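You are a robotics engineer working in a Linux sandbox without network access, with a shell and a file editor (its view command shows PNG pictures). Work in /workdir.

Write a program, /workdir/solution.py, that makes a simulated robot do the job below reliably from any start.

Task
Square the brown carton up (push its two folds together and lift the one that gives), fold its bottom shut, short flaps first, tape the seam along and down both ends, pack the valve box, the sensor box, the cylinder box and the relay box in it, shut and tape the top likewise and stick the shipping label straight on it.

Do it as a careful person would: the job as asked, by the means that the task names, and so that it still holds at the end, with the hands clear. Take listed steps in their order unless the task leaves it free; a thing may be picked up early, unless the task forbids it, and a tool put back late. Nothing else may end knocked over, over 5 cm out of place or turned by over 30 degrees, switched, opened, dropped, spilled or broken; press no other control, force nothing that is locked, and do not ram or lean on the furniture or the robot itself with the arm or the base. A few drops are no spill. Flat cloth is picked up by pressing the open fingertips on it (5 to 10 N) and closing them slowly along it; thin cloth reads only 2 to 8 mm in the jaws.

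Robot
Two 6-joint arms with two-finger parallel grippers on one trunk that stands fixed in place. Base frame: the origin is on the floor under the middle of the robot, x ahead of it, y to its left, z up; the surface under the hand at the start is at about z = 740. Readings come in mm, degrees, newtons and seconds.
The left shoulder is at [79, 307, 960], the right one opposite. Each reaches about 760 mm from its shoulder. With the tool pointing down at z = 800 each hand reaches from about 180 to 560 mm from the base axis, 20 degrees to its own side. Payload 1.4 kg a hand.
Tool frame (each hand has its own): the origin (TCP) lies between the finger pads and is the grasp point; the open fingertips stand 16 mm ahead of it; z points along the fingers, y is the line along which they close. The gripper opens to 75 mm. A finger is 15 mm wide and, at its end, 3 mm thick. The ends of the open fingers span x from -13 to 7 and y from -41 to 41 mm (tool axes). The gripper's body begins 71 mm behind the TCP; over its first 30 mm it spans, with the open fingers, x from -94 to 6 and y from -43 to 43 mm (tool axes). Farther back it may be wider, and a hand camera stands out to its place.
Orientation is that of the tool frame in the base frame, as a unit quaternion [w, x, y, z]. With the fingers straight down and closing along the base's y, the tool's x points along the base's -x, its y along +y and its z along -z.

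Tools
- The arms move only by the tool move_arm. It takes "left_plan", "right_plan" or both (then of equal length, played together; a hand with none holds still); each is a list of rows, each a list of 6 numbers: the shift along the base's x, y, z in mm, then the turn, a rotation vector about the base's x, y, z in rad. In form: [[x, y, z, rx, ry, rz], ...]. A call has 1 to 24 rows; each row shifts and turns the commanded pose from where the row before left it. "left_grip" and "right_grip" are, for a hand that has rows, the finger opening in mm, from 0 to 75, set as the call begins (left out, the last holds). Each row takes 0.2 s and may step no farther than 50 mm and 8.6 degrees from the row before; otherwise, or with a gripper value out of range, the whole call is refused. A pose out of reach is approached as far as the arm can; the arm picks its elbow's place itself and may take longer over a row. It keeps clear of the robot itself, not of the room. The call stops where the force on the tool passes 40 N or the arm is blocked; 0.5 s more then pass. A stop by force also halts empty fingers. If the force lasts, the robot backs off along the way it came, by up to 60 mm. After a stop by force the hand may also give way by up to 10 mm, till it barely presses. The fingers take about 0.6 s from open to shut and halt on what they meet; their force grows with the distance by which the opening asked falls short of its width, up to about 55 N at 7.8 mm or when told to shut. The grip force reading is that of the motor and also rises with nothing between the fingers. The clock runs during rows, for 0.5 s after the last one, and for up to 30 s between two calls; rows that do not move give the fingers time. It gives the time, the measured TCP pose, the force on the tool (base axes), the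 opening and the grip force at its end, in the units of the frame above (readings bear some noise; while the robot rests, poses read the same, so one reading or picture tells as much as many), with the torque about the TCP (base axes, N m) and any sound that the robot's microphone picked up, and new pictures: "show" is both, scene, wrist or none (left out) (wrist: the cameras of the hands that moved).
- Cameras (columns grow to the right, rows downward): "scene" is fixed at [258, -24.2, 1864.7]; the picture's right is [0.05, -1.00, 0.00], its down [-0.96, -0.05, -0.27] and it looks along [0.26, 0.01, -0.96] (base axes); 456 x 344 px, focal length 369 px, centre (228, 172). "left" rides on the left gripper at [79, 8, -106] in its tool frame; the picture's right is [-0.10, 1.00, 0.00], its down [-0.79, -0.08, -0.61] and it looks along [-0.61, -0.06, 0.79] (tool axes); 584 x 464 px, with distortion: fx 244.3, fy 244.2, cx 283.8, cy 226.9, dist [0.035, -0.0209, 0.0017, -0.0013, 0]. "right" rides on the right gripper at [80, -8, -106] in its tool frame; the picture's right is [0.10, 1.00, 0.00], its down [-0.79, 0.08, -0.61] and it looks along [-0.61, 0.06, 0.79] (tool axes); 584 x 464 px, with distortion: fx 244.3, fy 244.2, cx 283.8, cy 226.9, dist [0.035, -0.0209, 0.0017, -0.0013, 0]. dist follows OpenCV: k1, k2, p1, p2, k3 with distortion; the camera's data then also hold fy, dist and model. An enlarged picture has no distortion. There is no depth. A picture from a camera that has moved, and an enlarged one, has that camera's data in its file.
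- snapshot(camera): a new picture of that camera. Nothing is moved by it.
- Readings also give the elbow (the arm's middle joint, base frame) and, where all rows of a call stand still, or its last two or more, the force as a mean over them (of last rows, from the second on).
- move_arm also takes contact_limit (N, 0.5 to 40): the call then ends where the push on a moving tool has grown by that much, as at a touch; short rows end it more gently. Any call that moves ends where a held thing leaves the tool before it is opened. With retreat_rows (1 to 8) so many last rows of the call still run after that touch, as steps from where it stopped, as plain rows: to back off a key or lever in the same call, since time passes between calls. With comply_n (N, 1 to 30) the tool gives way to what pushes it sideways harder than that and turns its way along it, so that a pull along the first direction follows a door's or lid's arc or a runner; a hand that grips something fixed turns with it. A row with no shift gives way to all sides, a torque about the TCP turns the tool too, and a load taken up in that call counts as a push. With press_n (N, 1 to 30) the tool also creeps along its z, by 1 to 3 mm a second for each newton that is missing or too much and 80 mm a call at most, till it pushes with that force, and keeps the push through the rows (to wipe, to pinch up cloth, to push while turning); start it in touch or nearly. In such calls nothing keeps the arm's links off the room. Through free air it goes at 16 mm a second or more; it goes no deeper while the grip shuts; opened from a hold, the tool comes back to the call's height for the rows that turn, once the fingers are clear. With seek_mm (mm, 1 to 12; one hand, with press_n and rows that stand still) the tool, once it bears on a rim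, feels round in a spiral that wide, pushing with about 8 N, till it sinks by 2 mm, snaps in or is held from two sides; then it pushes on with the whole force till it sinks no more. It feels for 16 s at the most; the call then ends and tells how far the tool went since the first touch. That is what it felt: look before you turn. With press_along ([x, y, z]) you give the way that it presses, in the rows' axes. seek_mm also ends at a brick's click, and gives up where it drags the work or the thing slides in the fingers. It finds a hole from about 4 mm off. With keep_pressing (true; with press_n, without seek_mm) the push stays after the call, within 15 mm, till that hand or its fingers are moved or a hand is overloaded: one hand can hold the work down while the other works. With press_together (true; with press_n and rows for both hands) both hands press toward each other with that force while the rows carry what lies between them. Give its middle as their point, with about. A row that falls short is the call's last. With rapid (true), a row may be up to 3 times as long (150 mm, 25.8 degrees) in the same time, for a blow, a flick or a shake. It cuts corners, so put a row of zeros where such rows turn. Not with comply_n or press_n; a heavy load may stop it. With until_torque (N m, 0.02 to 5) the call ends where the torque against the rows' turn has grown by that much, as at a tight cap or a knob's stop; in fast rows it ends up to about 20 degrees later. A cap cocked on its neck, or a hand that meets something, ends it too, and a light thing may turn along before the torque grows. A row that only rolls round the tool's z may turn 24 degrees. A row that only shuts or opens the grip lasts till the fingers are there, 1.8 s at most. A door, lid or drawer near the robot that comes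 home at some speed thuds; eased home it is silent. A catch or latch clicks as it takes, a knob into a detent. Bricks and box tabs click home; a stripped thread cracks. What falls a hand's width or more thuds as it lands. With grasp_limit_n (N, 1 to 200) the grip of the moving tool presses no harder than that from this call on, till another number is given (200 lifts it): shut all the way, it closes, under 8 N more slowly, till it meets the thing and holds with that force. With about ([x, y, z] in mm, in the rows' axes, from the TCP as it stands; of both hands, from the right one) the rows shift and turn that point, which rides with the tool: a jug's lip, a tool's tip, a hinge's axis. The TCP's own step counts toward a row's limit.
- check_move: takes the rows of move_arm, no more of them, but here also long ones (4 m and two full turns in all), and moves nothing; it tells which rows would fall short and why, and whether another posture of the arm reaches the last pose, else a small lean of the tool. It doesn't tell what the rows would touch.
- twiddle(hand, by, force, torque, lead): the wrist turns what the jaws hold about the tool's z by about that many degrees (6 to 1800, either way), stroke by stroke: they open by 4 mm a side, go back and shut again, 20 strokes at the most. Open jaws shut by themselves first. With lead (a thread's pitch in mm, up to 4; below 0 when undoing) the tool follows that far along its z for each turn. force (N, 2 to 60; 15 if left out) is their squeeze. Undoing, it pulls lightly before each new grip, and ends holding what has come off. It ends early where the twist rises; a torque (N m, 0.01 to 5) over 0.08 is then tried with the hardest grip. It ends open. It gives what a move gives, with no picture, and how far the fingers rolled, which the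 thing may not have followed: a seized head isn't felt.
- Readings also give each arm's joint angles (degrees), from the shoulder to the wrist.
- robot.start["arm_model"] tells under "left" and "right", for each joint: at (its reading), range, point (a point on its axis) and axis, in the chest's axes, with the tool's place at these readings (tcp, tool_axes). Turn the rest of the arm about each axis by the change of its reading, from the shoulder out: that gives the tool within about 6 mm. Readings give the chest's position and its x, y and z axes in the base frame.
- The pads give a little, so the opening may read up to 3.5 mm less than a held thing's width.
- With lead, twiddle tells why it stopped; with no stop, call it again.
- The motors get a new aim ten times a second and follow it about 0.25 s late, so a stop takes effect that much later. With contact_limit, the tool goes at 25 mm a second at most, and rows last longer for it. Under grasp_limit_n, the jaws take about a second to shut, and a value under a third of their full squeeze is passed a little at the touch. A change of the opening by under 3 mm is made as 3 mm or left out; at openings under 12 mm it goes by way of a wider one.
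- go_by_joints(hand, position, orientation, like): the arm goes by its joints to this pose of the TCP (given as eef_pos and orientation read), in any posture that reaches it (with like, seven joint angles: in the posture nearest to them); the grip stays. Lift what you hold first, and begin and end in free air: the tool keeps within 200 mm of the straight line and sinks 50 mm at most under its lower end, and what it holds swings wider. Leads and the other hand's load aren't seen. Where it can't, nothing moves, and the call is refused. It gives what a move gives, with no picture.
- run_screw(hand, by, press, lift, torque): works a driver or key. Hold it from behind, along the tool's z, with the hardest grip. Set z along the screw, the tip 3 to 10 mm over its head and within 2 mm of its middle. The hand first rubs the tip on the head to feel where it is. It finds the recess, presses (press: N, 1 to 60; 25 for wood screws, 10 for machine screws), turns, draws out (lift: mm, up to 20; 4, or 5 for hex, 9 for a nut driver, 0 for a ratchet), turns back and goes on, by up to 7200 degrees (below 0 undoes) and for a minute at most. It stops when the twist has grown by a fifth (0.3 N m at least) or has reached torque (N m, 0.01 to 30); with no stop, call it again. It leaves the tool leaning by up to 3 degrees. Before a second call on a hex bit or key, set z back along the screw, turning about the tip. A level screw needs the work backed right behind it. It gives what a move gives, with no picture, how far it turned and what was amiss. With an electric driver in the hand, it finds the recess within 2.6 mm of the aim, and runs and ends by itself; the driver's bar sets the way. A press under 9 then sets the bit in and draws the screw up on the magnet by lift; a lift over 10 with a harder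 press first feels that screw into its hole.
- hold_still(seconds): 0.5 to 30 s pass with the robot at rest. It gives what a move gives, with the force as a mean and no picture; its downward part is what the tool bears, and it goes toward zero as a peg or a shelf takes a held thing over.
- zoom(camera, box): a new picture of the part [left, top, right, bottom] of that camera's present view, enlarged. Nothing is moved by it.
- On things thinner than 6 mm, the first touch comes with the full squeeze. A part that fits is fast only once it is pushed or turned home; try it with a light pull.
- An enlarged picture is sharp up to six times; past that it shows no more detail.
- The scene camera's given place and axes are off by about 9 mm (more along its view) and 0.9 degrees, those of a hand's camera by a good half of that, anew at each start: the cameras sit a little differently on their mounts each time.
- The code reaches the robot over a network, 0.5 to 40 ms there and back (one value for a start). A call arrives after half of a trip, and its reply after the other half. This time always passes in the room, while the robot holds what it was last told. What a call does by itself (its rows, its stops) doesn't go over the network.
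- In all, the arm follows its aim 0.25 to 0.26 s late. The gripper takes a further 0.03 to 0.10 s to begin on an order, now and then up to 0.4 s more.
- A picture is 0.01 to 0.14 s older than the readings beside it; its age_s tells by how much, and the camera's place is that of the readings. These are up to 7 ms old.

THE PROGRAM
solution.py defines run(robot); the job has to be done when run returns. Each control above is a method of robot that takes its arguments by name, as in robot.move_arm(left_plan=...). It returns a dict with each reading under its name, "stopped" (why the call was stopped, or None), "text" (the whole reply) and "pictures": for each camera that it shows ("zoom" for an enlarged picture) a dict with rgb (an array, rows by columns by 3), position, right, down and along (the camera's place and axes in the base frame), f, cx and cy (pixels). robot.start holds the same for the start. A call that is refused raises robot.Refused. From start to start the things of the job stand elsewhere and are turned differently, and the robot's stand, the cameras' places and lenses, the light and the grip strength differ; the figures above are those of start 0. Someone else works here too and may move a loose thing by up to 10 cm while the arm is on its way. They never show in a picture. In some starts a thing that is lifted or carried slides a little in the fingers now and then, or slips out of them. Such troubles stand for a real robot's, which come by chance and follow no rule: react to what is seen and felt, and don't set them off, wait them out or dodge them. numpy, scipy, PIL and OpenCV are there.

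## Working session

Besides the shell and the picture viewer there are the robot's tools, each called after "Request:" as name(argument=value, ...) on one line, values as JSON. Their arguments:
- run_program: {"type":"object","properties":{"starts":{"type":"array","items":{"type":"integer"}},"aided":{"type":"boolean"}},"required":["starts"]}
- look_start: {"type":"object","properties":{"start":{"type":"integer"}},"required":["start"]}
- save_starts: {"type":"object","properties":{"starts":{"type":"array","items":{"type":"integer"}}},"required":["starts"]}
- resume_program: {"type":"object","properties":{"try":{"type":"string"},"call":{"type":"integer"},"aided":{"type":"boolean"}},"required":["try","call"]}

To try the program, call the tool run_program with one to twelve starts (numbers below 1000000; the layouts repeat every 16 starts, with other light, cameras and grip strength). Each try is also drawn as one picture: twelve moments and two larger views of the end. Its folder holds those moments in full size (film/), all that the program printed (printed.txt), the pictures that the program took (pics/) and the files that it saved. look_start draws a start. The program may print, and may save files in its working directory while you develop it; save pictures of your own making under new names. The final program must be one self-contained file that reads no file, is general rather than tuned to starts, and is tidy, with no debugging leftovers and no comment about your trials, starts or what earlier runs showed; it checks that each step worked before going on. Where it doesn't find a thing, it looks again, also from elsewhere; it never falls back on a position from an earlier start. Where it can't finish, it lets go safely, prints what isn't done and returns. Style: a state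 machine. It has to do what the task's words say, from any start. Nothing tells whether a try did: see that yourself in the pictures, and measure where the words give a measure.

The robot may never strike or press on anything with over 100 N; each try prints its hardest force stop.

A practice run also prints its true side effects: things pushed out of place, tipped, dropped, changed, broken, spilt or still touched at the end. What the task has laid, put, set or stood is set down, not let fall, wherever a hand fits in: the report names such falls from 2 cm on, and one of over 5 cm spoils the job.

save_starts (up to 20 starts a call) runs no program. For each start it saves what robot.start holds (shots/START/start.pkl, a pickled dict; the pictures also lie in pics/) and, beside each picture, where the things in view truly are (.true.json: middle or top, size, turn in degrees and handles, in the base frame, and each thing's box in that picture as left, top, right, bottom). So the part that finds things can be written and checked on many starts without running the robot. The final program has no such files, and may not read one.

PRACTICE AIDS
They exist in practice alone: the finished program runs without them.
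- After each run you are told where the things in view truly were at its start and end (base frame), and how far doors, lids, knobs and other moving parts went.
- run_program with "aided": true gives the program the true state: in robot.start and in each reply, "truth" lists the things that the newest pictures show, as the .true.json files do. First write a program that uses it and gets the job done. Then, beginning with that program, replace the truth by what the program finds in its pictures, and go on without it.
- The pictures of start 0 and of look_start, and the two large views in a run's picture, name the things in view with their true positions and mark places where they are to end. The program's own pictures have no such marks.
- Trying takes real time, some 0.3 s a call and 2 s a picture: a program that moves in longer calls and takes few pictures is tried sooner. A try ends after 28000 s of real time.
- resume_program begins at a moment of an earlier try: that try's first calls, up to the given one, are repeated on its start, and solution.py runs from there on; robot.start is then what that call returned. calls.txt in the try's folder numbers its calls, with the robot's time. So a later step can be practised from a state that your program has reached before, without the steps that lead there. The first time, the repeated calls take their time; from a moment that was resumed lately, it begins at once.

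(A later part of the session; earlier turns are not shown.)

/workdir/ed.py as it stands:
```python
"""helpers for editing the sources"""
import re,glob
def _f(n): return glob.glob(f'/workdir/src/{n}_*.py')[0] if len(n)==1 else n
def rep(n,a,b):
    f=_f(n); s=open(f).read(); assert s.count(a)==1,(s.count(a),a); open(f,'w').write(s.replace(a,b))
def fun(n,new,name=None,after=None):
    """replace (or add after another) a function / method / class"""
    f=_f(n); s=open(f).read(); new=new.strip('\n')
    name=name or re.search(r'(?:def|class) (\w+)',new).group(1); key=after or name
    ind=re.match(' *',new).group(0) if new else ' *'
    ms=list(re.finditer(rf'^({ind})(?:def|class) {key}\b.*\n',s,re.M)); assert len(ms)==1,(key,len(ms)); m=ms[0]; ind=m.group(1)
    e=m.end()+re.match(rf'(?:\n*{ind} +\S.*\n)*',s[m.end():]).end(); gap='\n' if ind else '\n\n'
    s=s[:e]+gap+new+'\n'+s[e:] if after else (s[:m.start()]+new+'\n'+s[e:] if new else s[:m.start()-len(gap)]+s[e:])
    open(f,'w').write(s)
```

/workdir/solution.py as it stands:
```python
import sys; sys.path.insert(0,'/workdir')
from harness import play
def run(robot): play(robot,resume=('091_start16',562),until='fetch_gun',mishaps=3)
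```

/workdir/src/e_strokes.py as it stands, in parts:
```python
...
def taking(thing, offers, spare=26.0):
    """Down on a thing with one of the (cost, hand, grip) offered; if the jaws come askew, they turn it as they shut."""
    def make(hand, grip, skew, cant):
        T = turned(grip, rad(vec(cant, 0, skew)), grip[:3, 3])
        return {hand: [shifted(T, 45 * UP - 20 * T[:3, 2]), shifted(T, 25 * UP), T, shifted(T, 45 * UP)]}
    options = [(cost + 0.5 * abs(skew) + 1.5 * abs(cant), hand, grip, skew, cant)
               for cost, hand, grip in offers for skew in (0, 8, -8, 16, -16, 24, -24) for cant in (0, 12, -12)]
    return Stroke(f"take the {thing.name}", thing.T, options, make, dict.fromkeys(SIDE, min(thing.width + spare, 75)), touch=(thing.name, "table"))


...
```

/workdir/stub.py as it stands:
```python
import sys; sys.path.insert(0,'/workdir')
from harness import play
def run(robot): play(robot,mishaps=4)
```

```bash
cd /workdir && cat src/g_job.py
```

```text
from f_eyes import *
# ---------------------------------------------------------------- the job

PARKED = {"left": frame(vec(270, 400, 975), -UP, x=vec(-0.6, 0.8, 0)), "right": frame(vec(130, -600, 975), -UP, x=-AHEAD)}
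LOOKOUTS = [(hand, frame(vec(400, y, 1000), toward(-UP, AHEAD, 25), x=-AHEAD)) for hand, y in (("right", -620), ("left", 200), ("right", -220))]
BOTH_REACH = ("hand-over", pose(vec(385, 0, TABLE)), vec(70, 65, 100))
LOOSE = ("carton", *BOXES)
STEPS = ["carton squared", "bottom shut", "bottom taped", "boxes packed", "top shut", "top taped", "tape gun put back", "label stuck on"]


def spots_around(x, y, yaw, xs, ys, yaws, height=0.0, per_degree=2.0):
    """Poses on a grid over the table, each led by its cost, the nearest to the one wished for first."""
    grid = sorted((np.hypot(a - x, b - y) + per_degree * abs(wrap(c - yaw, 360)), a, b, c) for a in xs for b in ys for c in yaws)
    return ((cost / 10, pose(vec(a, b, TABLE + height), rz(rad(c)))) for cost, a, b, c in grid)


def spots_near(T):
    """Poses that still count as that place, each led by its cost."""
    return [(abs(turn) / 2 + norm(shift) / 3, shifted(turned(T, rad(turn) * UP, T[:3, 3]), shift))
            for turn in (0, 7, -7, 14, -14, 19) for shift in (ZERO, vec(-14, 10, 0), vec(-24, 16, 0))]


def first_spot(spots, good, purpose):
    """The good spot of least cost; to ease off from the room (mm) that is wished for costs as well."""
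    graded = sorted(((cost + 2 * ease, T, ease) for cost, T in spots for ease in (0, 4, 8)), key=lambda spot: spot[0])
    spot = next((T for _, T, ease in graded if good(T, ease)), None)
    require(spot is not None, f"no room to {purpose}")
    return spot


class Skills:
    """What the states of the job share: getting to things, looking at them, taking them and setting them down."""

    def __init__(self, arms, world, eyes):
        self.arms, self.world, self.eyes = arms, world, eyes
        self.mover = Mover(arms, world)
        self.carton, self.gun, self.label = world.carton, world.gun, world.label
        self.taken_from, self.taken_with, self.chosen = {}, {}, None

    def go(self, goals, grip=None):
        """Takes these hands to their goals, and an idle one out of the way."""
        idle = {h: T for h, T in PARKED.items() if not self.world.held(h) and not self.arms.goal[h].force.any()}
        self.mover.travel({**idle, **goals}, grip)

    def park(self):
        self.go({})

    def find(self, *things):
        """Looks for the things with the hands out of the way, then with the hands' cameras from elsewhere."""
        self.park()
        missing = self.eyes.look(things, everywhere=True)
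        for hand, T in LOOKOUTS:
            if missing and self.mover.can(looking(hand, T), 10):
                self.go({hand: T}, {hand: 75})
                missing = self.eyes.look(missing, [hand], everywhere=True)
        require(not missing, "cannot find the " + " and the ".join(thing.name for thing in missing))

    def approach(self, build, thing, *more, held=()):
        """Brings the hands to the start of a stroke on a thing, looks at it from there and gives the stroke's ways."""
        for _ in range(3):
            stroke = build(thing, *more)
            self.chosen = self.mover.choose(stroke)
            starts = {h: way[0].pose for h, way in stroke.ways(self.chosen).items()}
            self.go(starts, {h: stroke.grip[h] for h in starts if h in stroke.grip})
            require(thing not in self.eyes.look([thing, *held], starts), f"the {thing.name} is not where it was")
            stroke = build(thing, *more)
            ways = stroke.ways(self.chosen)
            moved = max(span(starts[h], ways[h][0].pose, 25, 12) for h in ways)
            if moved < 1 and self.mover.slack(stroke, self.chosen, self.mover.room(stroke)) > -6:
                if moved > 0.25:
                    self.arms.move(piece(ways, 0, 1))
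                return ways
        raise Trouble(f"cannot get ready to {stroke.what}")

    def best_taking(self, thing, offers, need=5.0):
        """The widest spare opening with which the thing can be taken; None if it cannot."""
        return next((spare for spare in (32, 22, 14) if self.mover.can(taking(thing, offers, spare), need)), None)

    def handy(self, thing, offers):
        """Whether the thing can be taken there easily, with the jaws square to it."""
        return self.mover.can(taking(thing, offers)._replace(options=[(*offer, 0, 0) for offer in offers]), 16)

    def take(self, thing, offers):
        ways = self.approach(taking, thing, offers, self.best_taking(thing, offers) or 14)
        hand, grip = self.chosen[:2]
        self.arms.move(piece(ways, 1, 3), mm=18)
        require(-11 < self.arms.grip(hand, 0, thing.squeeze) - thing.width < 13, f"the grip missed the {thing.name}")
        self.taken_from[thing], self.taken_with[thing] = thing.place, inv(grip)
        if not thing.borrowed:
            thing.home, thing.borrowed = thing.place, True
        self.hold(hand, thing, inv(grip))
        self.arms.move(piece(ways, 3), mm=18)
        require(-11 < self.arms.opening(hand) - thing.width < 6, f"the {thing.name} does not sit in the jaws")

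    def hold(self, hand, thing, grasp):
        thing.hand, thing.grasp = hand, grasp
        self.arms.weight[hand] = (thing.weight, apply(grasp, thing.balance))

    def check_hold(self, thing):
        require(span(thing.grasp, self.taken_with[thing], 16, thing.swivel + 3) < 1, f"the {thing.name} has slid in the fingers")

    def let_go(self, thing, spare):
        hand, thing.hand = thing.hand, None
        thing.T, thing.perch = self.arms.now(hand) @ thing.grasp, 0.0
        self.arms.weight[hand] = (0.0, ZERO)
        self.arms.play({hand: [self.arms.aim(hand)] * 2}, {hand: min(self.arms.opening(hand) + spare, 75)})

    def set_down(self, thing, spots):
        hand = thing.hand
        stroke = setting_down(thing, hand, inv(thing.grasp), spots)
        spot, = self.mover.choose(stroke)
        above, down, off = stroke.ways([spot])[hand]
        self.go({hand: above.pose})
        newtons, at = self.arms.weight[hand]
        self.arms.move({hand: [down, Push(down.pose, -(newtons + 1) * UP, at)]}, mm=14)
        self.arms.move({hand: Push(self.arms.now(hand), -newtons * UP, at)})
        self.let_go(thing, 20)
        thing.T = spot
        thing.borrowed = not thing.at_home
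        self.arms.move({hand: off}, mm=22)

    def free_spots(self, thing, spots, zone=(), margin=18.0):
        """Those of the spots that lie on the table, clear of the other things and of the zone."""
        room = Room(self.world.blocks() + list(zone), ignore=(thing.name, "table"))
        shape = np.vstack([moved_balls(pose(lift * UP), thing.balls()) for lift in (0, 45)])
        for cost, T in spots:
            if T[0, 3] > self.world.near + 35 and T[1, 3] < self.world.left - 30 and room.gap(moved_balls(T, shape)) > margin:
                yield cost, T

    def round_trips(self, thing, offers, spots):
        """Those of the (cost, hand, grip) that can both take the thing and set it down at one of the spots."""
        return [(cost, hand, grip) for cost, hand, grip in offers if self.mover.can(taking(thing, [(0, hand, grip)], 14), -4)
                and self.mover.can(setting_down(thing, hand, grip, spots), 8)]

    def relocate(self, thing, spots, hands=tuple(SIDE)):
        spots = list(itertools.islice(spots, 70))
        self.take(thing, self.round_trips(thing, [(cost, hand, grip) for hand in hands for cost, grip in grips(thing)], spots))
        self.set_down(thing, spots)

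    def put_back(self, thing):
        """Sets a held thing down where it came from; failing that, on the nearest free spot that the hand reaches."""
        def reaches(spots, need):
            return self.mover.can(setting_down(thing, thing.hand, inv(thing.grasp), spots), need)
        place = self.taken_from[thing]
        spots = [(0, place), *self.free_spots(thing, spots_near(place), margin=2)]
        if not reaches(spots, -4):
            table = spots_around(*place[:2, 3], deg(heading(place[:3, 0])), range(300, 640, 30), range(-700, 340, 30), range(0, 360, 30), thing.height, 0.5)
            spots = list(itertools.islice((spot for spot in self.free_spots(thing, table) if reaches([spot], 8)), 5))
        self.set_down(thing, spots)

    def back_off(self):
        """After a mishap: takes all force off the hands, lets go of what they pinch and draws them back."""
        arms = self.arms
        for hand in SIDE:
            arms.ease(hand)
        arms.play({hand: [arms.aim(hand)] for hand in SIDE})
        for hand in SIDE:
            thing, here = self.world.held(hand), arms.aim(hand)
            if thing and arms.opening(hand) < thing.width / 2:
                self.let_go(thing, 30)
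                thing.dropped = True
            elif not thing and arms.pinching(hand):
                arms.grip(hand, min(arms.opening(hand) + 35, 75))
            for rise, back in ((60, 30), (30, 30), (30, 0), (0, 30)):
                T = shifted(here, rise * UP - back * here[:3, 2])
                if here[2, 3] < 970 and ik(hand, T)[1] > 0:
                    with contextlib.suppress(Trouble):
                        arms.move({hand: T}, mm=20)
                        break
            arms.line_up(hand)

    def empty_hands(self):
        """Sets what the hands hold down where it came from."""
        for thing in filter(None, map(self.world.held, SIDE)):
            if thing is not self.label:
                self.eyes.look([thing], [thing.hand])
                self.put_back(thing)


class Job(Skills):
    """The state machine: each state is a method that does one step, checks it and returns the next state."""

    def __init__(self, arms, world, eyes):
        super().__init__(arms, world, eyes)
        self.state, self.end, self.step = self.survey, BOTTOM, None
        self.visits, self.mishaps = Counter(), Counter()
        self.done, self.packed, self.folded, self.creased = set(), [], set(), set()
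        self.flat_spot = self.open_spot = self.standing_spot = self.taping_spot = self.packing_spot = None
        self.spot = None  # where the squared carton ought to stand by now

    def run(self):
        shaken = False
        while self.state:
            step = self.step = (self.state.__name__, self.end, len(self.packed))
            self.visits[step] += 1
            try:
                if shaken:
                    self.recover()
                    shaken = False
                if self.visits[step] > 10 or self.mishaps[step] > 4:
                    break
                self.state = self.state()
            except (Trouble, self.arms.robot.Refused) as trouble:
                print(f"{step[0]}: {trouble}")
                self.mishaps[step] += 1
                shaken = True
                if self.mishaps[step] > 6:
                    break
        self.finish()

    def finish(self):
        """Leaves the hands empty and clear, and tells what is not done."""
        for tidy_up in (self.back_off, self.empty_hands, self.park) if self.state else ():
            with contextlib.suppress(Trouble, self.arms.robot.Refused):
                tidy_up()
        missing = [step for step in STEPS if step not in self.done]
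        print("not done: " + ", ".join(missing) if missing else "all done")

    def recover(self):
        """Frees the hands, finds everything afresh and puts the work place in order."""
        self.back_off()
        if self.flat_spot is not None:
            self.eyes.look([self.carton], SIDE, everywhere=True)
        self.park()
        self.empty_hands()
        self.park()
        for hand in SIDE:
            self.arms.line_up(hand)
        if self.flat_spot is not None:
            self.eyes.look([self.gun, *self.unpacked()], everywhere=True)
            self.find(self.carton)
        if self.spot is not None:
            self.clear_zone()
            if self.astray() * self.mishaps[self.step] > 1 and self.mover.can(carrying(self.carton, self.spot, 0), -4):
                self.carry(self.spot, 0)

    def unpacked(self):
        return [box for box in self.world.boxes if box not in self.packed]

    def astray(self):
        """How far the carton stands from its spot; up to 1 does no harm as a rule."""
        return span(self.carton.T, self.on_spot(self.spot, self.carton.quarters).T, 18, 5)

    # ---- getting ready

    def survey(self):
        self.find(self.carton, self.world.feeder, *self.world.boxes)
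        require(self.eyes.find_table(), "cannot find the back of the table")
        self.find(self.gun)
        places = range(400, 500, 10), range(-270, -60, 20)
        self.standing_spot = first_spot(spots_around(430, -130, 118, *places, (106, 112, 118)), self.good_for_standing, "fold the flaps")
        self.taping_spot = first_spot(spots_around(455, -150, 128, *places, (125, 128, 131)), self.good_for_taping, "tape the carton")
        self.packing_spot = first_spot(spots_around(440, -230, 112, *places, (104, 112, 120)), self.good_for_packing, "pack the carton")
        folds = range(330, 540, 15), range(-270, 40, 20), range(76, 125, 8)
        self.open_spot = first_spot(spots_around(450, min(self.world.left - 330, -70), 92, *folds), self.good_for_opening, "stand the carton up")
        self.flat_spot = first_spot(spots_around(*self.open_spot[:2, 3], 92, *folds), self.good_for_squaring, "square the carton")
        return self.slide

    def on_spot(self, spot, quarters):
        carton = self.carton.opened(90)
        return carton.at(carton.resting(spot[:3, 3], heading(spot[:3, 0]), quarters))

    def clear_of_fixtures(self, carton, margin):
        return Room(self.world.blocks(), ignore=("table", *LOOSE)).gap(moved_balls(carton.T, carton.balls())) > margin

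    def fits(self, carton, ease):
        return carton.p[0] > self.world.near + 80 and self.clear_of_fixtures(carton, 10 - ease)

    def can_fold(self, carton, pair, need):
        carton = carton.at(carton.T)
        carton.set_flaps(SHORT, carton.upper, 94 * (pair == LONG))
        halfway = carton.at(carton.T)
        halfway.set_flaps(["left"], carton.upper, SPRUNG[SHORT])
        turns = [(carton, SIDE)] if pair == LONG else [(carton, ["left"]), (halfway, ["right"])]
        return all(self.mover.can(folding(c, pair, hands), need, LOOSE) for c, hands in turns)

    def can_tape(self, carton, need, ignore=()):
        grasp = inv(taping_grips(self.gun)[0][2])
        strokes = taping(carton, grasp, UP_AND_OVER + OVER_THE_EDGE + DOWN_THE_END + CUT + AWAY + OFF), steadying(carton, grasp)
        return all(self.mover.can(stroke, need, ignore) for stroke in strokes)

    def good_for_taping(self, spot, ease):
        cartons = [self.on_spot(spot @ pose(R=rz(rad(turn))), quarters) for turn in (-3, 4) for quarters in (0, 2)]
        return (all(self.fits(c, ease) and self.can_tape(c, 7 - ease, LOOSE) and self.can_fold(c, LONG, 6 - ease) for c in cartons)
< truncated lines 285-433 >
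...hinge * toward(UP, out, degrees)), (other, first, sag[other])
            arms.move({h: placed(pose(trim), folding(c, pair, [hand], [(degrees, newtons)]).ways(self.chosen)[h]) for h, c, trim in hands}, mm=10)
        newtons, got, lever = 3.5, 0, FLAP
        for _ in range(20):
            aim = min(got + LEAD, final)
            push(aim, newtons * np.interp(aim, *YIELDING), np.interp(lever, (40, 53), (20, 0)))
            carton.T = shifted(first.T, max(-arms.lag(other) @ out, 0) * out)
            got, lever = self.on_flap(pair, hand)
            newtons = np.clip(newtons + 0.1 * (aim - got), 2, 12.5)
            slipped = lever > FLAP + 8 or max(norm(arms.lag(h)) for h in SIDE) > 40
            jammed = newtons > 10 and got < 29 and self.visits[self.step] < 3
            if got > final - 9 or slipped or jammed:
                break
        if jammed and (pair, hand) == (LONG, "left"):
            self.state = self.press_short_flaps
        if got < final - 22 or slipped:
            arms.move({h: arms.now(h) for h in SIDE})
            arms.move({h: shifted(arms.aim(h), (carton.lid()[2, 3] + FLAP + 12 - arms.tip(h)[2]) * UP) for h in (SIDE if pair == LONG else [hand])}, mm=14)
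            carton.set_flaps([carton.wall_at(pair, hand)], self.end, min(got / 2, SPRUNG[pair]))
            raise Trouble("a flap did not fold")
        push(final, min(newtons * np.interp(final, *YIELDING) + 1.5, HARDEST_FINISH[pair]))
        arms.move(folding(carton, pair, [hand], OFF_THE_FLAP).ways(self.chosen), mm=14)
        carton.set_flaps([carton.wall_at(pair, hand)], self.end, SPRUNG[pair])

    def fold_short_flaps(self):
        for hand in SIDE:
            if hand not in self.folded:
                self.approach(folding, self.carton, SHORT, [hand])
                self.fold(SHORT, hand, 112)
                self.folded.add(hand)
        return self.crease

    def crease(self):
        """A short flap springs back too far for the long ones to pass, unless it is once pinched flat against its wall.

        The last pinch also draws the carton to where it is taped.
        """
        arms, carton = self.arms, self.carton
        wall = "right" if "left" in self.creased else "left"
        for box in self.packed:
            distance = -32 * SIDE[wall]
            if in_the_sweep(box, wall) > -3 and self.visits[self.step] < 6 and self.mover.can(nudging(carton, box, distance), -4):
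                self.nudge(box, distance)
                return self.crease
        aim_off = pose(R=rz(rad(3.5 if self.packed else -5)))  # a full carton lags; an empty one is kicked round by the flap that is let go
        goal = self.on_spot(self.taping_spot @ aim_off, carton.quarters) if wall == "right" else None
        way = self.approach(creasing, carton, wall, goal)["right"]
        arms.move({"right": way[1:4]}, mm=12)
        pinched = arms.grip("right", 0)
        flat = 4.5 < pinched < 12
        if flat and goal:
            self.spot, carton.T = self.taping_spot, self.on_spot(self.taping_spot, carton.quarters).T
            arms.move({"right": way[4]}, mm=10, degrees=3)
        elif flat:
            arms.wait(2)
        arms.grip("right", 60)
        arms.move({"right": way[5:] if flat else way[2::-1]}, mm=22)
        if pinched < 4.5 and self.mishaps[self.step] % 2:
            self.folded.discard(wall)
            self.state = self.fold_short_flaps
        if pinched > 12 and self.packed:  # a box must be in its way after all
            box = max(self.packed, key=lambda box: in_the_sweep(box, wall))
            box.stowed = shifted(box.stowed, SIDE[wall] * max(3 - in_the_sweep(box, wall), 0) * ALONG)
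        require(flat, f"the {wall} flap was not pinched flat")
        carton.set_flaps([wall], self.end, 94)
        self.creased.add(wall)
        return self.crease if wall == "left" else self.fold_long_flaps

    def nudge(self, box, distance):
        ways = self.approach(nudging, self.carton, box, distance)
        self.arms.move(piece(ways, 1, 4), mm=20)
        before = self.arms.tip("right")
        self.arms.move(piece(ways, 4, 7), mm=8)
        box.stowed = shifted(box.stowed, ((self.arms.tip("right") - before) @ self.carton.T[:3, 0]) * ALONG)
        self.arms.move(piece(ways, 7), mm=25)
        self.look_inside(box)

    def press_short_flaps(self):
        """A creased flap that has been lifted since jams the long ones, but only needs pushing down again."""
        for wall in SHORT:
            way = self.approach(creasing, self.carton, wall)["right"]
            self.arms.move({"right": way[1:4] + way[2::-1]}, mm=14)
        return self.fold_long_flaps

    def fold_long_flaps(self):
        self.approach(folding, self.carton, LONG, SIDE)
        self.fold(LONG, "left", 94)
        self.arms.move(folding(self.carton, LONG, SIDE, TO_THE_FLAP[:1]).ways(self.chosen), mm=20)
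        self.fold(LONG, "right", 94)
        self.find(self.carton)
        self.done.add("top shut" if self.end == TOP else "bottom shut")
        return self.fetch_gun

    # ---- taping

    def fetch_gun(self):
        gun = self.gun
        require(self.can_tape(self.carton, 0), "the carton stands badly for taping")
        offers = self.round_trips(gun, taping_grips(gun), spots_near(gun.place))
        if self.best_taking(gun, offers):
            self.take(gun, offers)
            return self.tape
        spots = spots_around(450, -560, 30, range(390, 570, 20), range(min(int(gun.p[1]), -560), -440, 20), (10, 20, 30, 40), gun.p[2] - TABLE)
        free = self.free_spots(gun, spots, self.zone(), 45)
        self.relocate(gun, (spot for spot in free if self.handy(gun.at(spot[1]), taping_grips(gun))), ["right"])
        return self.fetch_gun

    def roll(self, moments, mm=12, trim=ZERO):
        """Drives the gun through these moments; tells whether its roller got there."""
        self.arms.move({"right": placed(pose(trim), taping(self.carton, self.gun.grasp, moments).ways()["right"])}, mm=mm, degrees=4)
        return norm(self.arms.lag("right") - trim) < 28

    def steer(self, moments):
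        """Rolls along the seam, aiming off by what the soft arm falls short."""
        trim = ZERO
        for moment in moments:
            require(self.roll([moment], 10, trim), "the roller left the seam")
            trim = np.clip(0.3 * trim + 0.7 * self.arms.lag("right"), -12, 12) * (1, 1, 0)

    def hold_flaps_shut(self):
        """Gives the way by which the left hand then comes off them."""
        arms, carton = self.arms, self.carton
        above, halfway, shut = self.approach(holding_shut, carton)["left"]
        sprung = carton.flap("front", self.end) < 72
        if sprung:
            arms.move({"left": halfway}, mm=12)
        arms.move({"left": [shut] if sprung else [shut.pose, shut]}, mm=10, grip={"left": 30})
        arms.wait()
        if abs(arms.lag("left")[2]) > 15 or arms.opening("left") > 34:
            self.state = self.fold_long_flaps
            raise Trouble("the flaps do not shut")
        carton.set_flaps(LONG, self.end, 90)
        return [shut.pose, shifted(above.pose, 60 * carton.T[:3, 0])]

    def tape(self):
        arms, carton, gun = self.arms, self.carton, self.gun
        if not gun.hand:
            return self.fetch_gun
        off_the_flaps = self.hold_flaps_shut()
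        self.mover.travel({"right": taping(carton, gun.grasp, UP_AND_OVER).ways()["right"][0].pose})
        require(not self.eyes.look([carton, gun], SIDE), "lost sight of the tape gun or the carton")
        self.check_hold(gun)
        self.roll(UP_AND_OVER[:1])
        require(self.roll(UP_AND_OVER[1:], 9) and "rip" in arms.heard, "no tape came off the roll")
        self.steer(TO_THE_MIDDLE)
        carton.taped |= {self.end}
        arms.move({"left": off_the_flaps}, mm=25)
        self.mover.travel({"left": PARKED["left"]})
        self.roll(LEAN_FORWARD)
        self.eyes.look([carton], ["right"])
        steady = self.approach(steadying, carton, gun.grasp)["left"]
        arms.move({"left": steady[1:]}, mm=15)
        self.steer(ON_TO_THE_END)
        self.roll(OVER_THE_EDGE, 7)
        for farther in (6, 12, 18, 24):
            if arms.lag("right")[2] < -4:  # the roller still sits on the edge
                self.roll(OVER_THE_EDGE[-1:], 7, farther * (carton.T[:3, 0] - UP / 4))
        went_down = self.roll(DOWN_THE_END, 7)
        self.roll(CUT + AWAY, 12)
        arms.move({"left": steady[1::-1]}, mm=20)
        self.mover.travel({"left": PARKED["left"]})
        self.roll(OFF, 25)
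        require(went_down, "the tape did not go down the second end")
        return self.check_tape

    def check_tape(self):
        """Tapes anew unless tape shows along the seam and down both ends; if that stays in doubt and the flaps hold, it goes on at last."""
        carton = self.carton
        if self.gun.hand:
            self.put_back(self.gun)
        self.find(carton)
        if min(carton.flap(wall, self.end) for wall in LONG) < 80:
            return self.fetch_gun
        on_seam = self.eyes.tape_on_seam()
        strokes = {hand: stroke for hand in SIDE if self.mover.can(stroke := viewing_end(carton, hand))}
        self.go({hand: stroke.ways(self.mover.choose(stroke))[hand][0].pose for hand, stroke in strokes.items()}, dict.fromkeys(SIDE, 75))
        require(not self.eyes.look([carton], strokes), "the carton is not where it was")
        if on_seam and all(map(self.eyes.tape_on_end, strokes)):
            self.done.add("top taped" if self.end == TOP else "bottom taped")
        elif self.visits[self.step] < 3:
            return self.fetch_gun
        return self.return_gun if self.end == TOP else self.turn_over

    def return_gun(self):
        self.find(self.gun)
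        if not self.gun.at_home:
            self.relocate(self.gun, spots_near(self.gun.home), ["right"])
            return self.return_gun
        self.done.add("tape gun put back")
        return self.peel_label

    # ---- packing

    def carry(self, spot, roll):
        carton = self.carton
        ways = self.approach(carrying, carton, spot, roll)
        self.arms.move(piece(ways, 1, 3), mm=12)
        apart = (self.arms.tip("left") - self.arms.tip("right")) @ carton.T[:3, 0]
        require(abs(apart - 2 * END) < 22, "the hands missed the carton's ends")
        self.arms.move(piece(ways, 3), mm=16, degrees=7.6)
        self.spot, carton.T = spot, self.on_spot(spot, carton.quarters + roll).T
        require(not self.eyes.look([carton], SIDE), "the carton did not come along")

    def turn_over(self):
        if self.carton.quarters == 0:
            self.end, self.folded, self.creased = TOP, set(), set()
            return self.pack
        self.carry(self.packing_spot if self.carton.quarters == 3 else self.standing_spot, 1)
        return self.turn_over

    def pack(self):
        box = next((box for box in self.world.boxes if box not in self.packed), None)
        if not box:
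            self.done.add("boxes packed")
            return self.fold_short_flaps
        offers = packing_grips(box)
        if not self.best_taking(box, offers):
            self.hand_over(box, offers)
            return self.pack
        self.take(box, offers)
        ways = self.approach(packing, self.carton, box, held=[box])
        self.check_hold(box)
        self.arms.move(piece(ways, 1, 3), mm=22)
        self.arms.move(piece(ways, 3, -3), mm=10)
        for across in (7, -7):
            if self.arms.lag("right")[2] < -12:  # a finger has landed on another box
                aside = shifted(ways["right"][-4].pose, across * self.carton.T[:3, 1])
                self.arms.move({"right": [shifted(self.arms.aim("right"), 42 * UP), shifted(aside, 42 * UP), aside]}, mm=12)
        require(abs(self.arms.lag("right")[2]) < 15, f"the {box.name} does not go down")
        self.let_go(box, 10)
        box.T, box.stowed = None, inv(self.carton.lid()) @ pose(box.p, rz(box.yaw))
        box.stowed[2, 3] = BERTHS[box.name].floor + box.height
        self.packed.append(box)
        self.arms.move(piece(ways, -3), mm=22)
        if not self.look_inside(box) and not self.eyes.look([box], everywhere=True) and norm(box.p - self.carton.p) > 110:
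            self.packed.remove(box)
        else:
            box.T = None
        return self.pack

    def hand_over(self, box, offers):
        """Sets a box where the right hand can take it as offered; if other boxes fill that room, one of them goes instead."""
        spots = list(itertools.islice((spot for spot in self.box_spots(box) if self.handy(box.at(spot[1]), offers)), 70))
        in_the_way = [other for other in self.boxes_in([BOTH_REACH]) if other is not box]
        if in_the_way and len(spots) < 1 + 8 * self.mishaps[self.step]:
            box = min(in_the_way, key=lambda other: norm(other.p - BOTH_REACH[1][:3, 3]))
            spots = self.box_spots(box, [BOTH_REACH, *self.zone()])
        self.relocate(box, spots)

    def look_inside(self, box):
        """Sees where a packed box lies, with the right hand over it; tells whether it shows."""
        self.arms.grip("right", 75)
        require(not self.eyes.look([self.carton], ["right"]), "the carton is not where it was")
        return self.eyes.find_packed(box)

    # ---- labelling

    def peel_label(self):
        label, feeder = self.label, self.world.feeder
        if label.hand:
            return self.stick_label
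        ways = self.approach(peeling, feeder, self.carton)
        self.arms.move(piece(ways, 1, 2), mm=10)
        self.arms.grip("left", 0)
        tool = self.arms.now("left")
        droop = rad(self.chosen[0] + 8) * cross(UP, level(tool[:3, 2]))
        label.T, feeder.loaded = turned(feeder.T @ feeder.offered(), droop, self.arms.tip("left")), False
        self.hold("left", label, inv(tool) @ label.T)
        self.arms.move(piece(ways, 2, 4), mm=8)
        return self.stick_label

    def stick_label(self):
        label, arms = self.label, self.arms
        if self.eyes.look([label]):
            self.let_go(label, 30)
            label.T, self.world.feeder.loaded, self.state = None, True, self.peel_label
            raise Trouble("the label did not come along")
        ways = self.approach(labelling, self.carton, label, held=[label])
        arms.move(piece(ways, 1, 5), mm=10)
        self.let_go(label, 12)
        label.T, self.state = self.carton.lid() @ LABEL_PLACE, self.check_label
        arms.move(piece(ways, 5), mm=10)
        self.park()
        arms.move({"right": dabbing(self.carton, self.chosen)}, mm=16)
        return self.check_label

    def check_label(self):
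        self.find(self.carton)
        require(not self.eyes.look([self.label]), "the label is not on the carton")
        require(abs(wrap(self.label.yaw - self.carton.yaw, np.pi)) < rad(8), "the label is askew")
        self.done.add("label stuck on")
        return None


def run(robot):
    arms, world = Arms(robot), World()
    Job(arms, world, Eyes(robot, arms, world)).run()
```

```bash
cd /workdir && cat src/d_room.py; cat t2.py; cat stress.py
```

```text
from c_things import *
# ---------------------------------------------------------------- keeping clear of things

# The hand as balls (x, y, z, radius) in the tool frame.
FINGER = np.array([[2, 1, 12, 4], [-7, 1, 12, 4], [0, 1, -5, 6], [-20, 1, -5, 6], [-3, 4, -26, 9], [-38, 4, -28, 9]]
                  + [[x, 7, -56, 14] for x in (-8, -45, -80)], float)
PALM = np.array([[x, y, -80, 15] for x in (-8, -44, -80) for y in (-29, 29)]
                + [[-44, 0, -105, 30], [-44, 0, -135, 30], [-44, 0, -166, 33],
                   [12, 0, -124, 8], [32, 0, -124, 8], [54, 0, -124, 8], [86, 0, -121, 19]], float)
FOREARM = np.array([[245, 0, 60, 42], [195, 0, 60, 42], [145, 0, 60, 38], [95, 0, 60, 42]]
                   + [[x, y, z, 48] for x, z in ((40, 45), (0, 0)) for y in (-18, 18)], float)
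SHOULDER = np.array([[0, 0, 10, 75], [0, 0, -45, 70]], float)
SWEEP = vec(450, 450, 400, 250, 180, 120)  # mm that the hand moves per rad of each joint


def arm_balls(hand, q, opening):
    """The arm as balls; those of the fingers come first."""
    elbow, wrist, knuckle, T = chain(hand, q)
    finger = FINGER + vec(0, opening / 2, 0, 0)
    balls = np.vstack([finger, finger * vec(1, -1, 1, 1), PALM])
    balls[:, :3] = apply(T, balls[:, :3])
    forearm = pose(elbow, rz(-SIDE[hand] * q[0]) @ ry(q[1] + q[2] - np.pi / 2))
    motor = knuckle + 68 * cross(knuckle - wrist, forearm[:3, 1]) / WRIST
    upper_arm = [[*(elbow + t * (BASE[hand] - elbow)), 40] for t in (0.3, 0.6, 0.9)]
    return np.vstack([balls, [*motor, 38], moved_balls(forearm, FOREARM), upper_arm])


def moved_balls(T, balls):
    return np.column_stack([apply(T, balls[:, :3]), balls[:, 3]])


def ball_gap(a, b):
    return (norm(a[:, None, :3] - b[None, :, :3], axis=2) - a[:, None, 3] - b[None, :, 3]).min()


def shoulder_gap(hand, balls):
    """How far these balls of an arm stay from the other arm's shoulder."""
    return ball_gap(balls, moved_balls(pose(BASE[OTHER[hand]]), SHOULDER))


def block_gaps(poses, halves, balls):
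    """The distance of each ball (columns) from each block (rows)."""
    d = np.abs((balls[None, :, :3] - poses[:, None, :3, 3]) @ poses[:, :3, :3]) - halves[:, None]
    return norm(np.maximum(d, 0), axis=2) + np.minimum(d.max(2), 0) - balls[:, 3]


class Room:
    """Blocks (name, pose, half sizes) to keep clear of; the fingers may touch those named in touch."""

    def __init__(self, blocks, touch=(), ignore=()):
        self.names, poses, halves = zip(*(b for b in blocks if not b[0].startswith(ignore)))
        self.poses, self.halves = np.array(poses), np.array(halves)
        self.touched = [k for k, name in enumerate(self.names) if name.startswith(touch)]

    def gaps(self, balls):
        gaps = block_gaps(self.poses, self.halves, balls)
        gaps[self.touched, :2 * len(FINGER)] = np.inf
        return gaps.min(1)

    def gap(self, balls):
        return self.gaps(balls).min()


class Stroke(NamedTuple):
    """Something for the hands to do: make turns any of the (cost, ...) options into their ways in the work frame.

    load is what the hand carries, as balls in the tool frame; rest holds the balls of the other arm if that is at work too;
    blocks are those to keep clear of besides the world's.
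    """
    what: str
    frame: np.ndarray
    options: list
    make: Callable
    grip: dict
    touch: tuple = ()
    ignore: tuple = ()
    load: np.ndarray = np.zeros((0, 4))
    rest: tuple = ()
    blocks: tuple = ()

    def ways(self, option=()):
        return {hand: placed(self.frame, way) for hand, way in self.make(*option).items()}

    def balls(self, hand, q):
        balls = arm_balls(hand, q, self.grip.get(hand, 45))
        return np.vstack([balls, moved_balls(fk(hand, q), self.load)]) if len(self.load) else balls

    def swept(self, option=()):
        return np.vstack([self.balls(hand, ik(hand, goal.pose)[0]) for hand, way in self.ways(option).items() for goal in way])


class Mover:
    """Chooses and drives paths that are in reach and clear of the room and of the other arm."""

    def __init__(self, arms, world):
        self.arms, self.world = arms, world
        self.shapes = {thing.name: thing.balls() for thing in world.things}
        self.dice = np.random.default_rng(0)

    def balls(self, hand, q=None, opening=None):
        q = self.arms.q(hand) if q is None else q
        balls = arm_balls(hand, q, self.arms.opening(hand) if opening is None else opening)
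        load = self.world.held(hand)
        return np.vstack([balls, moved_balls(fk(hand, q) @ load.grasp, self.shapes[load.name])]) if load else balls

    def room(self, stroke, ignore=()):
        return Room([*self.world.blocks(), *stroke.blocks], stroke.touch, stroke.ignore + ignore)

    def slack(self, stroke, option, room, enough=-np.inf):
        """The least room (mm) for the arms in a stroke; a degree short of a joint's limit counts as 2 mm."""
        ways = stroke.ways(option)
        least, joints = np.inf, {h: [] for h in ways}
        for hand, way in ways.items():
            for goal in way:
                q, margin = ik(hand, goal.pose)
                joints[hand].append(q)
                least = min(least, 2 * deg(margin) - (30 if margin < 0 else 0))
                if least < enough:
                    return least
        for k in range(max(map(len, ways.values()))):
            both = [stroke.balls(h, qs[min(k, len(qs) - 1)]) for h, qs in joints.items()]
            least = min(least, *map(room.gap, both), *map(shoulder_gap, ways, both))
            if len(both) + len(stroke.rest) == 2:
                least = min(least, ball_gap(*both, *stroke.rest) - 10)
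            if least < enough:
                break
        return least

    def best(self, stroke, need=0.0, plenty=20.0, ignore=()):
        """The stroke's option that leaves the most room less its cost; None if none leaves enough."""
        room = self.room(stroke, ignore)
        top, chosen = -np.inf, None
        for cost, *option in sorted(stroke.options, key=lambda o: o[0]):
            if plenty - cost <= top:
                break
            slack = self.slack(stroke, option, room, max(top + cost, need))
            if slack >= need and min(slack, plenty) - cost > top:
                top, chosen = min(slack, plenty) - cost, option
        return chosen

    def can(self, stroke, need=5.0, ignore=()):
        return self.best(stroke, need, need, ignore=ignore) is not None

    def choose(self, stroke):
        for need in (5, -4):
            if (chosen := self.best(stroke, need)) is not None:
                return chosen
        raise Trouble(f"no clear way to {stroke.what}")

    def low_parts(self, stroke, ignore):
        """Blocks round those parts of the arms that come near the table in a stroke."""
        balls = stroke.swept(self.best(stroke, -np.inf, ignore=ignore))
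        return [("arm", pose(ball[:3]), np.full(3, ball[3] + 8)) for ball in balls if ball[2] - ball[3] < TABLE + 50]

    def leeway(self, hand, q, balls):
        """How well (like mm of room) a load stays over the table, and near enough to be borne."""
        return ((balls[0, 0] - self.world.near) / 3, 4 * (45 - self.arms.sag(hand, q))) if self.world.held(hand) else (np.inf, np.inf)

    def route(self, goals, room, openings, margin):
        """Joint waypoints (hands by joints) that take these hands to their goals together with that much room, or None."""
        hands = list(goals)
        rest = [self.balls(h) for h in SIDE if h not in goals]
        first = np.array([ik(h, self.arms.aim(h))[0] for h in hands])
        last = np.array([ik(h, goals[h])[0] for h in hands])

        def room_at(qs):
            both = [self.balls(h, q, openings.get(h)) for h, q in zip(hands, qs)]
            apart = min(ball_gap(*both, *rest) - 10, *map(shoulder_gap, hands, both))
            leeway = [self.leeway(h, q, balls) for h, q, balls in zip(hands, qs, both)]
            return np.column_stack([[[*room.gaps(balls), apart] for balls in both], leeway]), np.array([balls[0, :3] for balls in both])

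        ends = [room_at(first), room_at(last)]

        def clear(a, b):
            for t in self.dice.permutation(fractions(np.abs((b - a) * SWEEP).sum(1).max() / margin + 1)):
                gaps, tips = room_at(a + t * (b - a))
                wanted = margin
                for end_gaps, end_tips in ends:
                    wanted = np.minimum(wanted, np.minimum(end_gaps - 3, 0.7 * end_gaps) + 0.15 * norm(tips - end_tips, axis=1, keepdims=True))
                if (gaps < wanted).any():
                    return False
            return True

        def near(qs, spread):
            found = []
            for hand, q in zip(hands, qs):
                T = fk(hand, q)
                shift = self.dice.normal(0, spread / 2, 3) + self.dice.uniform(0, spread) * UP - self.dice.uniform(0, spread) * T[:3, 2]
                found.append(ik(hand, shifted(T, shift))[0] + self.dice.normal(0, spread / 500, 6) * vec(0, 0, 0, 1, 1, 1))
            return np.clip(found, Q_LOW + vec(0.1, 0.1, 0.75, 0.1, 0.15, 0.1), Q_HIGH - 0.15)

        if clear(first, last):
            return [first, last]
        for spread in (50, 100, 160, 240, 320)[:5 if rest else 2]:
            ways = [[first, near(first + t * (last - first), spread), last] for t in self.dice.uniform(0, 1, 25)]
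            ways += [[first, near(first, spread), near(last, spread), last] for _ in range(45 if rest else 10)]
            for way in sorted(ways, key=lambda w: norm(np.diff(w, axis=0) * SWEEP, axis=2).sum()):
                if all(clear(a, b) for a, b in zip(way, way[1:])):
                    return way
        return None

    def travel(self, goals, grip=None):
        """Takes the hands through free air to their goals, together if that is clear, else in turn; jaws shut first and open last."""
        grip = grip or {}
        goals = {h: T for h, T in goals.items() if h in grip or span(T, self.arms.aim(h), 1, 1) > 1}
        require(all(ik(h, T)[1] > -0.02 for h, T in goals.items()), "a hand's goal is out of reach")
        room = Room(self.world.blocks())
        wider = {h: opening for h, opening in grip.items() if opening > self.arms.opening(h) + 3}
        narrower = {h: opening for h, opening in grip.items() if h not in wider}
        while goals:
            in_turn = sorted(goals, key=lambda h: -ball_gap(self.balls(h, ik(h, goals[h])[0]), self.balls(OTHER[h])))
            for margin, hands in itertools.product((25, 16, 12, 9), dict.fromkeys([tuple(goals), *((h,) for h in in_turn)])):
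                way = self.route({h: goals[h] for h in hands}, room, narrower, margin)
                if way is not None:
                    break
            require(way is not None, "no clear route for the arm")
            self.drive(hands, way, {h: narrower[h] for h in hands if h in narrower})
            goals = {h: T for h, T in goals.items() if h not in hands}
        if wider:
            self.arms.play({h: [self.arms.aim(h)] for h in wider}, wider)

    def drive(self, hands, way, grip):
        loaded = any(map(self.world.held, hands))
        pace = (40, 7.5) if loaded else (60, 15)
        paths = {h: [] for h in hands}
        for a, b in zip(way, way[1:]):
            marks = [[fk(h, q) for h, q in zip(hands, a + t * (b - a))] for t in np.linspace(0, 1, 5)]
            steps = sum(max(span(A, B, *pace) for A, B in zip(u, v)) for u, v in zip(marks, marks[1:]))
            for t in fractions(steps + 0.7):
                for h, q in zip(hands, a + (t - 0.1 * np.sin(2 * np.pi * t)) * (b - a)):
                    paths[h].append(fk(h, q))
        self.arms.play(paths, grip, rapid=not loaded)
from stress import *
import e_strokes
def wide(thing,offers,spare,cants):
    st=taking(thing,offers,spare); return st._replace(options=[(0,h,g,s,c) for _,h,g in offers for s in (0,12,-12,24,-24) for c in cants])
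def f(n):
    w=world(n); A=FakeArms(); A.world=w; j=Job(A,w,FakeEyes(w,A)); rng=np.random.default_rng(n); out=[]; N=0
    w.carton.become(j.on_spot(pose(vec(440,-230,740),rz(rad(112))),0))
    for b in w.boxes:
        T=b.T
        if T[1,3]<-20: continue
        for k in range(8):
            b.T=T; what=shove(j,b,rng); N+=1
            o=[(c,h,g) for h in SIDE for c,g in grips(b)]
            if not j.mover.can(taking(b,o,14),-4):
                o=[x for x in o if x[1]=='left']
                out.append(f'{n} {what} r{norm(b.p[:2]-BASE["left"][:2]):.0f} y{deg(b.yaw):.0f} board{apply(inv(w.board.T),b.p)[1]:.0f} '+' '.join(str(j.mover.can(wide(b,o,14,(c,-c)),-4)) for c in (22,32,42)))
        b.T=T
    return N,out
import multiprocessing as mp
with mp.get_context('fork').Pool(2) as p: r=p.map(f,range(16),1)
print(sum(x[0] for x in r)); print(*sum((x[1] for x in r),[]),sep='\n')
"""dry runs with a loose thing moved at a random moment: stress.py first last"""
from dry import *
import os,copy
def surveyed(n):
    w=world(n); A=FakeArms(); A.world=w; j=Job(A,w,FakeEyes(w,A)); j.step=('survey',-1,0); j.state=j.survey(); return j
def shove(j,t,rng):
    for _ in range(200):
        a=rng.uniform(0,7); T=shifted(t.T,rng.uniform(50,100)*vec(np.cos(a),np.sin(a),0)); B=moved_balls(T,t.balls())
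        if Room(j.world.blocks(),ignore=(t.name,'table')).gap(B)>12 and B[:,0].min()>j.world.near+15 and B[:,1].max()<j.world.left-15:
            d=T[:2,3]-t.p[:2]; t.T=T; return f'{t.name} by {d} to {T[:2,3]}'
def run(seed):
    n=seed%16; rng=np.random.default_rng(seed); j=copy.deepcopy(S[n]); w=j.world; t0=time.process_time()
    kind=rng.choice(['box','box','gun','flat','early']); when={'box':('pack',1,rng.integers(4)),'gun':('fetch_gun',*[(-1,0),(1,4)][rng.integers(2)]),'flat':('slide',-1,0),'early':('slide',-1,0)}[kind]; what=None; out=[]
    while j.state and len(out)<80:
        j.step=(j.state.__name__,j.end,len(j.packed)); j.visits[j.step]+=1
        if j.step==when and what is None: what=shove(j,{'box':w.boxes[when[2]%4],'gun':w.gun,'flat':w.carton,'early':w.boxes[rng.integers(4)]}[kind],rng) or '-'
        try: j.state=j.state()
        except Trouble as e:
            out.append(f'!!{j.step[0]}: {e}'); j.mishaps[j.step]+=1
            if j.mishaps[j.step]>2: break
            try: j.park(); j.empty_hands()
            except Trouble as e: out.append(f'!!recover {e}'); break
        out.append(j.step[0])
    bad=[o for o in out if o[0]=='!']
    if bad or j.state: print(seed,n,kind,what,'FAILED' if j.state else 'ok',set(bad) or Counter(out).most_common(1),flush=True)
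    return not j.state
if __name__=='__main__':
    import multiprocessing as mp
    seeds=range(int(sys.argv[1]),int(sys.argv[2])) if len(sys.argv)==3 else [int(s) for s in sys.argv[1].split(',')]
    with mp.get_context('fork').Pool(2) as p: ns=sorted({s%16 for s in seeds}); S=dict(zip(ns,p.map(surveyed,ns,1)))
    with mp.get_context('fork').Pool(2) as p: r=p.map(run,seeds,1)
    print(sum(r),'of',len(r))
```

```bash
cd /workdir && cat > e1.py <<'EOF'
from ed import *
rep('e','''    options = [(cost + 0.5 * abs(skew) + 1.5 * abs(cant), hand, grip, skew, cant)
               for cost, hand, grip in offers for skew in (0, 8, -8, 16, -16, 24, -24) for cant in (0, 12, -12)]
''','''    askew = [*itertools.product((0, 8, -8, 16, -16, 24, -24), (0, 12, -12)), *itertools.product((0, 14, -14), (23, -23, 34, -34))]
    options = [(cost + 0.5 * abs(skew) + 1.5 * abs(cant), hand, grip, skew, cant) for cost, hand, grip in offers for skew, cant in askew]
''')
EOF
./py e1.py && cp stub.py solution.py && (timeout 500 ./py stress.py 7, ; timeout 400 ./py dry.py 2>&1 | cut -c1-200 | tail -20)
```

```text
1 f(450,-70,92) o(450,-70,92) s(430,-130,118) t(450,-150,131) p(440,-230,112) pack 3 gun 0/0 sim 632 calls 325 pics 129 cpu 13 check_label
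0 f(450,-70,92) o(450,-70,92) s(430,-130,118) t(450,-150,131) p(440,-230,112) pack 3 gun 1/1 sim 670 calls 353 pics 136 cpu 14 check_label
2 f(450,-70,92) o(450,-70,92) s(430,-130,118) t(450,-150,131) p(440,-230,112) pack 2 gun 0/0 sim 594 calls 305 pics 125 cpu 14 check_label
3 f(450,-30,76) o(450,-70,92) s(430,-130,118) t(430,-150,128) p(440,-230,112) pack 2 gun 0/0 sim 599 calls 295 pics 123 cpu 14 check_label
5 f(435,-50,84) o(450,-70,92) s(430,-130,118) t(450,-150,131) p(440,-230,112) pack 2 gun 0/0 sim 599 calls 302 pics 125 cpu 11 check_label
4 f(405,-210,92) o(405,-210,100) s(420,-250,112) t(430,-170,128) p(430,-230,112) pack 2 gun 1/1 sim 648 calls 336 pics 132 cpu 18 check_label
6 f(375,-150,92) o(375,-150,92) s(400,-210,118) t(430,-190,128) p(440,-230,112) pack 2 gun 0/0 sim 625 calls 324 pics 129 cpu 12 check_label
7 f(450,-130,92) o(450,-130,92) s(460,-130,118) t(460,-150,131) p(460,-230,112) pack 4 gun 1/1 sim 672 calls 347 pics 134 cpu 18 check_label
8 f(450,-70,92) o(450,-70,92) s(430,-130,118) t(450,-150,131) p(440,-230,112) pack 3 gun 0/0 sim 643 calls 335 pics 131 cpu 13 check_label
9 f(435,-70,92) o(435,-70,92) s(430,-130,118) t(450,-150,131) p(440,-230,112) pack 2 gun 0/0 sim 627 calls 325 pics 129 cpu 14 check_label
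10 f(450,-70,92) o(450,-70,92) s(450,-130,118) t(450,-150,131) p(450,-230,112) pack 4 gun 1/1 sim 696 calls 368 pics 138 cpu 19 check_label
11 f(390,-90,84) o(405,-130,100) s(430,-150,118) t(430,-150,128) p(440,-230,112) pack 3 gun 0/0 sim 614 calls 312 pics 127 cpu 20 check_label
12 f(420,-210,92) o(420,-230,92) s(420,-230,118) t(430,-190,128) p(440,-230,120) pack 2 gun 0/0 sim 623 calls 316 pics 127 cpu 25 check_label
13 f(450,-70,92) o(450,-70,92) s(430,-130,118) t(450,-150,131) p(440,-230,112) pack 2 gun 0/0 sim 598 calls 313 pics 127 cpu 12 check_label
14 f(435,-70,92) o(435,-70,92) s(430,-130,118) t(450,-150,131) p(440,-230,112) pack 2 gun 0/0 sim 584 calls 303 pics 125 cpu 11 check_label
15 f(450,-70,92) o(450,-70,92) s(430,-130,118) t(450,-150,131) p(440,-230,112) pack 4 gun 0/0 sim 653 calls 333 pics 131 cpu 15 check_labelTraceback (most recent call last):
  File "/workdir/stress.py", line 29, in <module>
    seeds=range(int(sys.argv[1]),int(sys.argv[2])) if len(sys.argv)==3 else [int(s) for s in sys.argv[1].split(',')]
                                                                             ~~~^^^
ValueError: invalid literal for int() with base 10: ''
```

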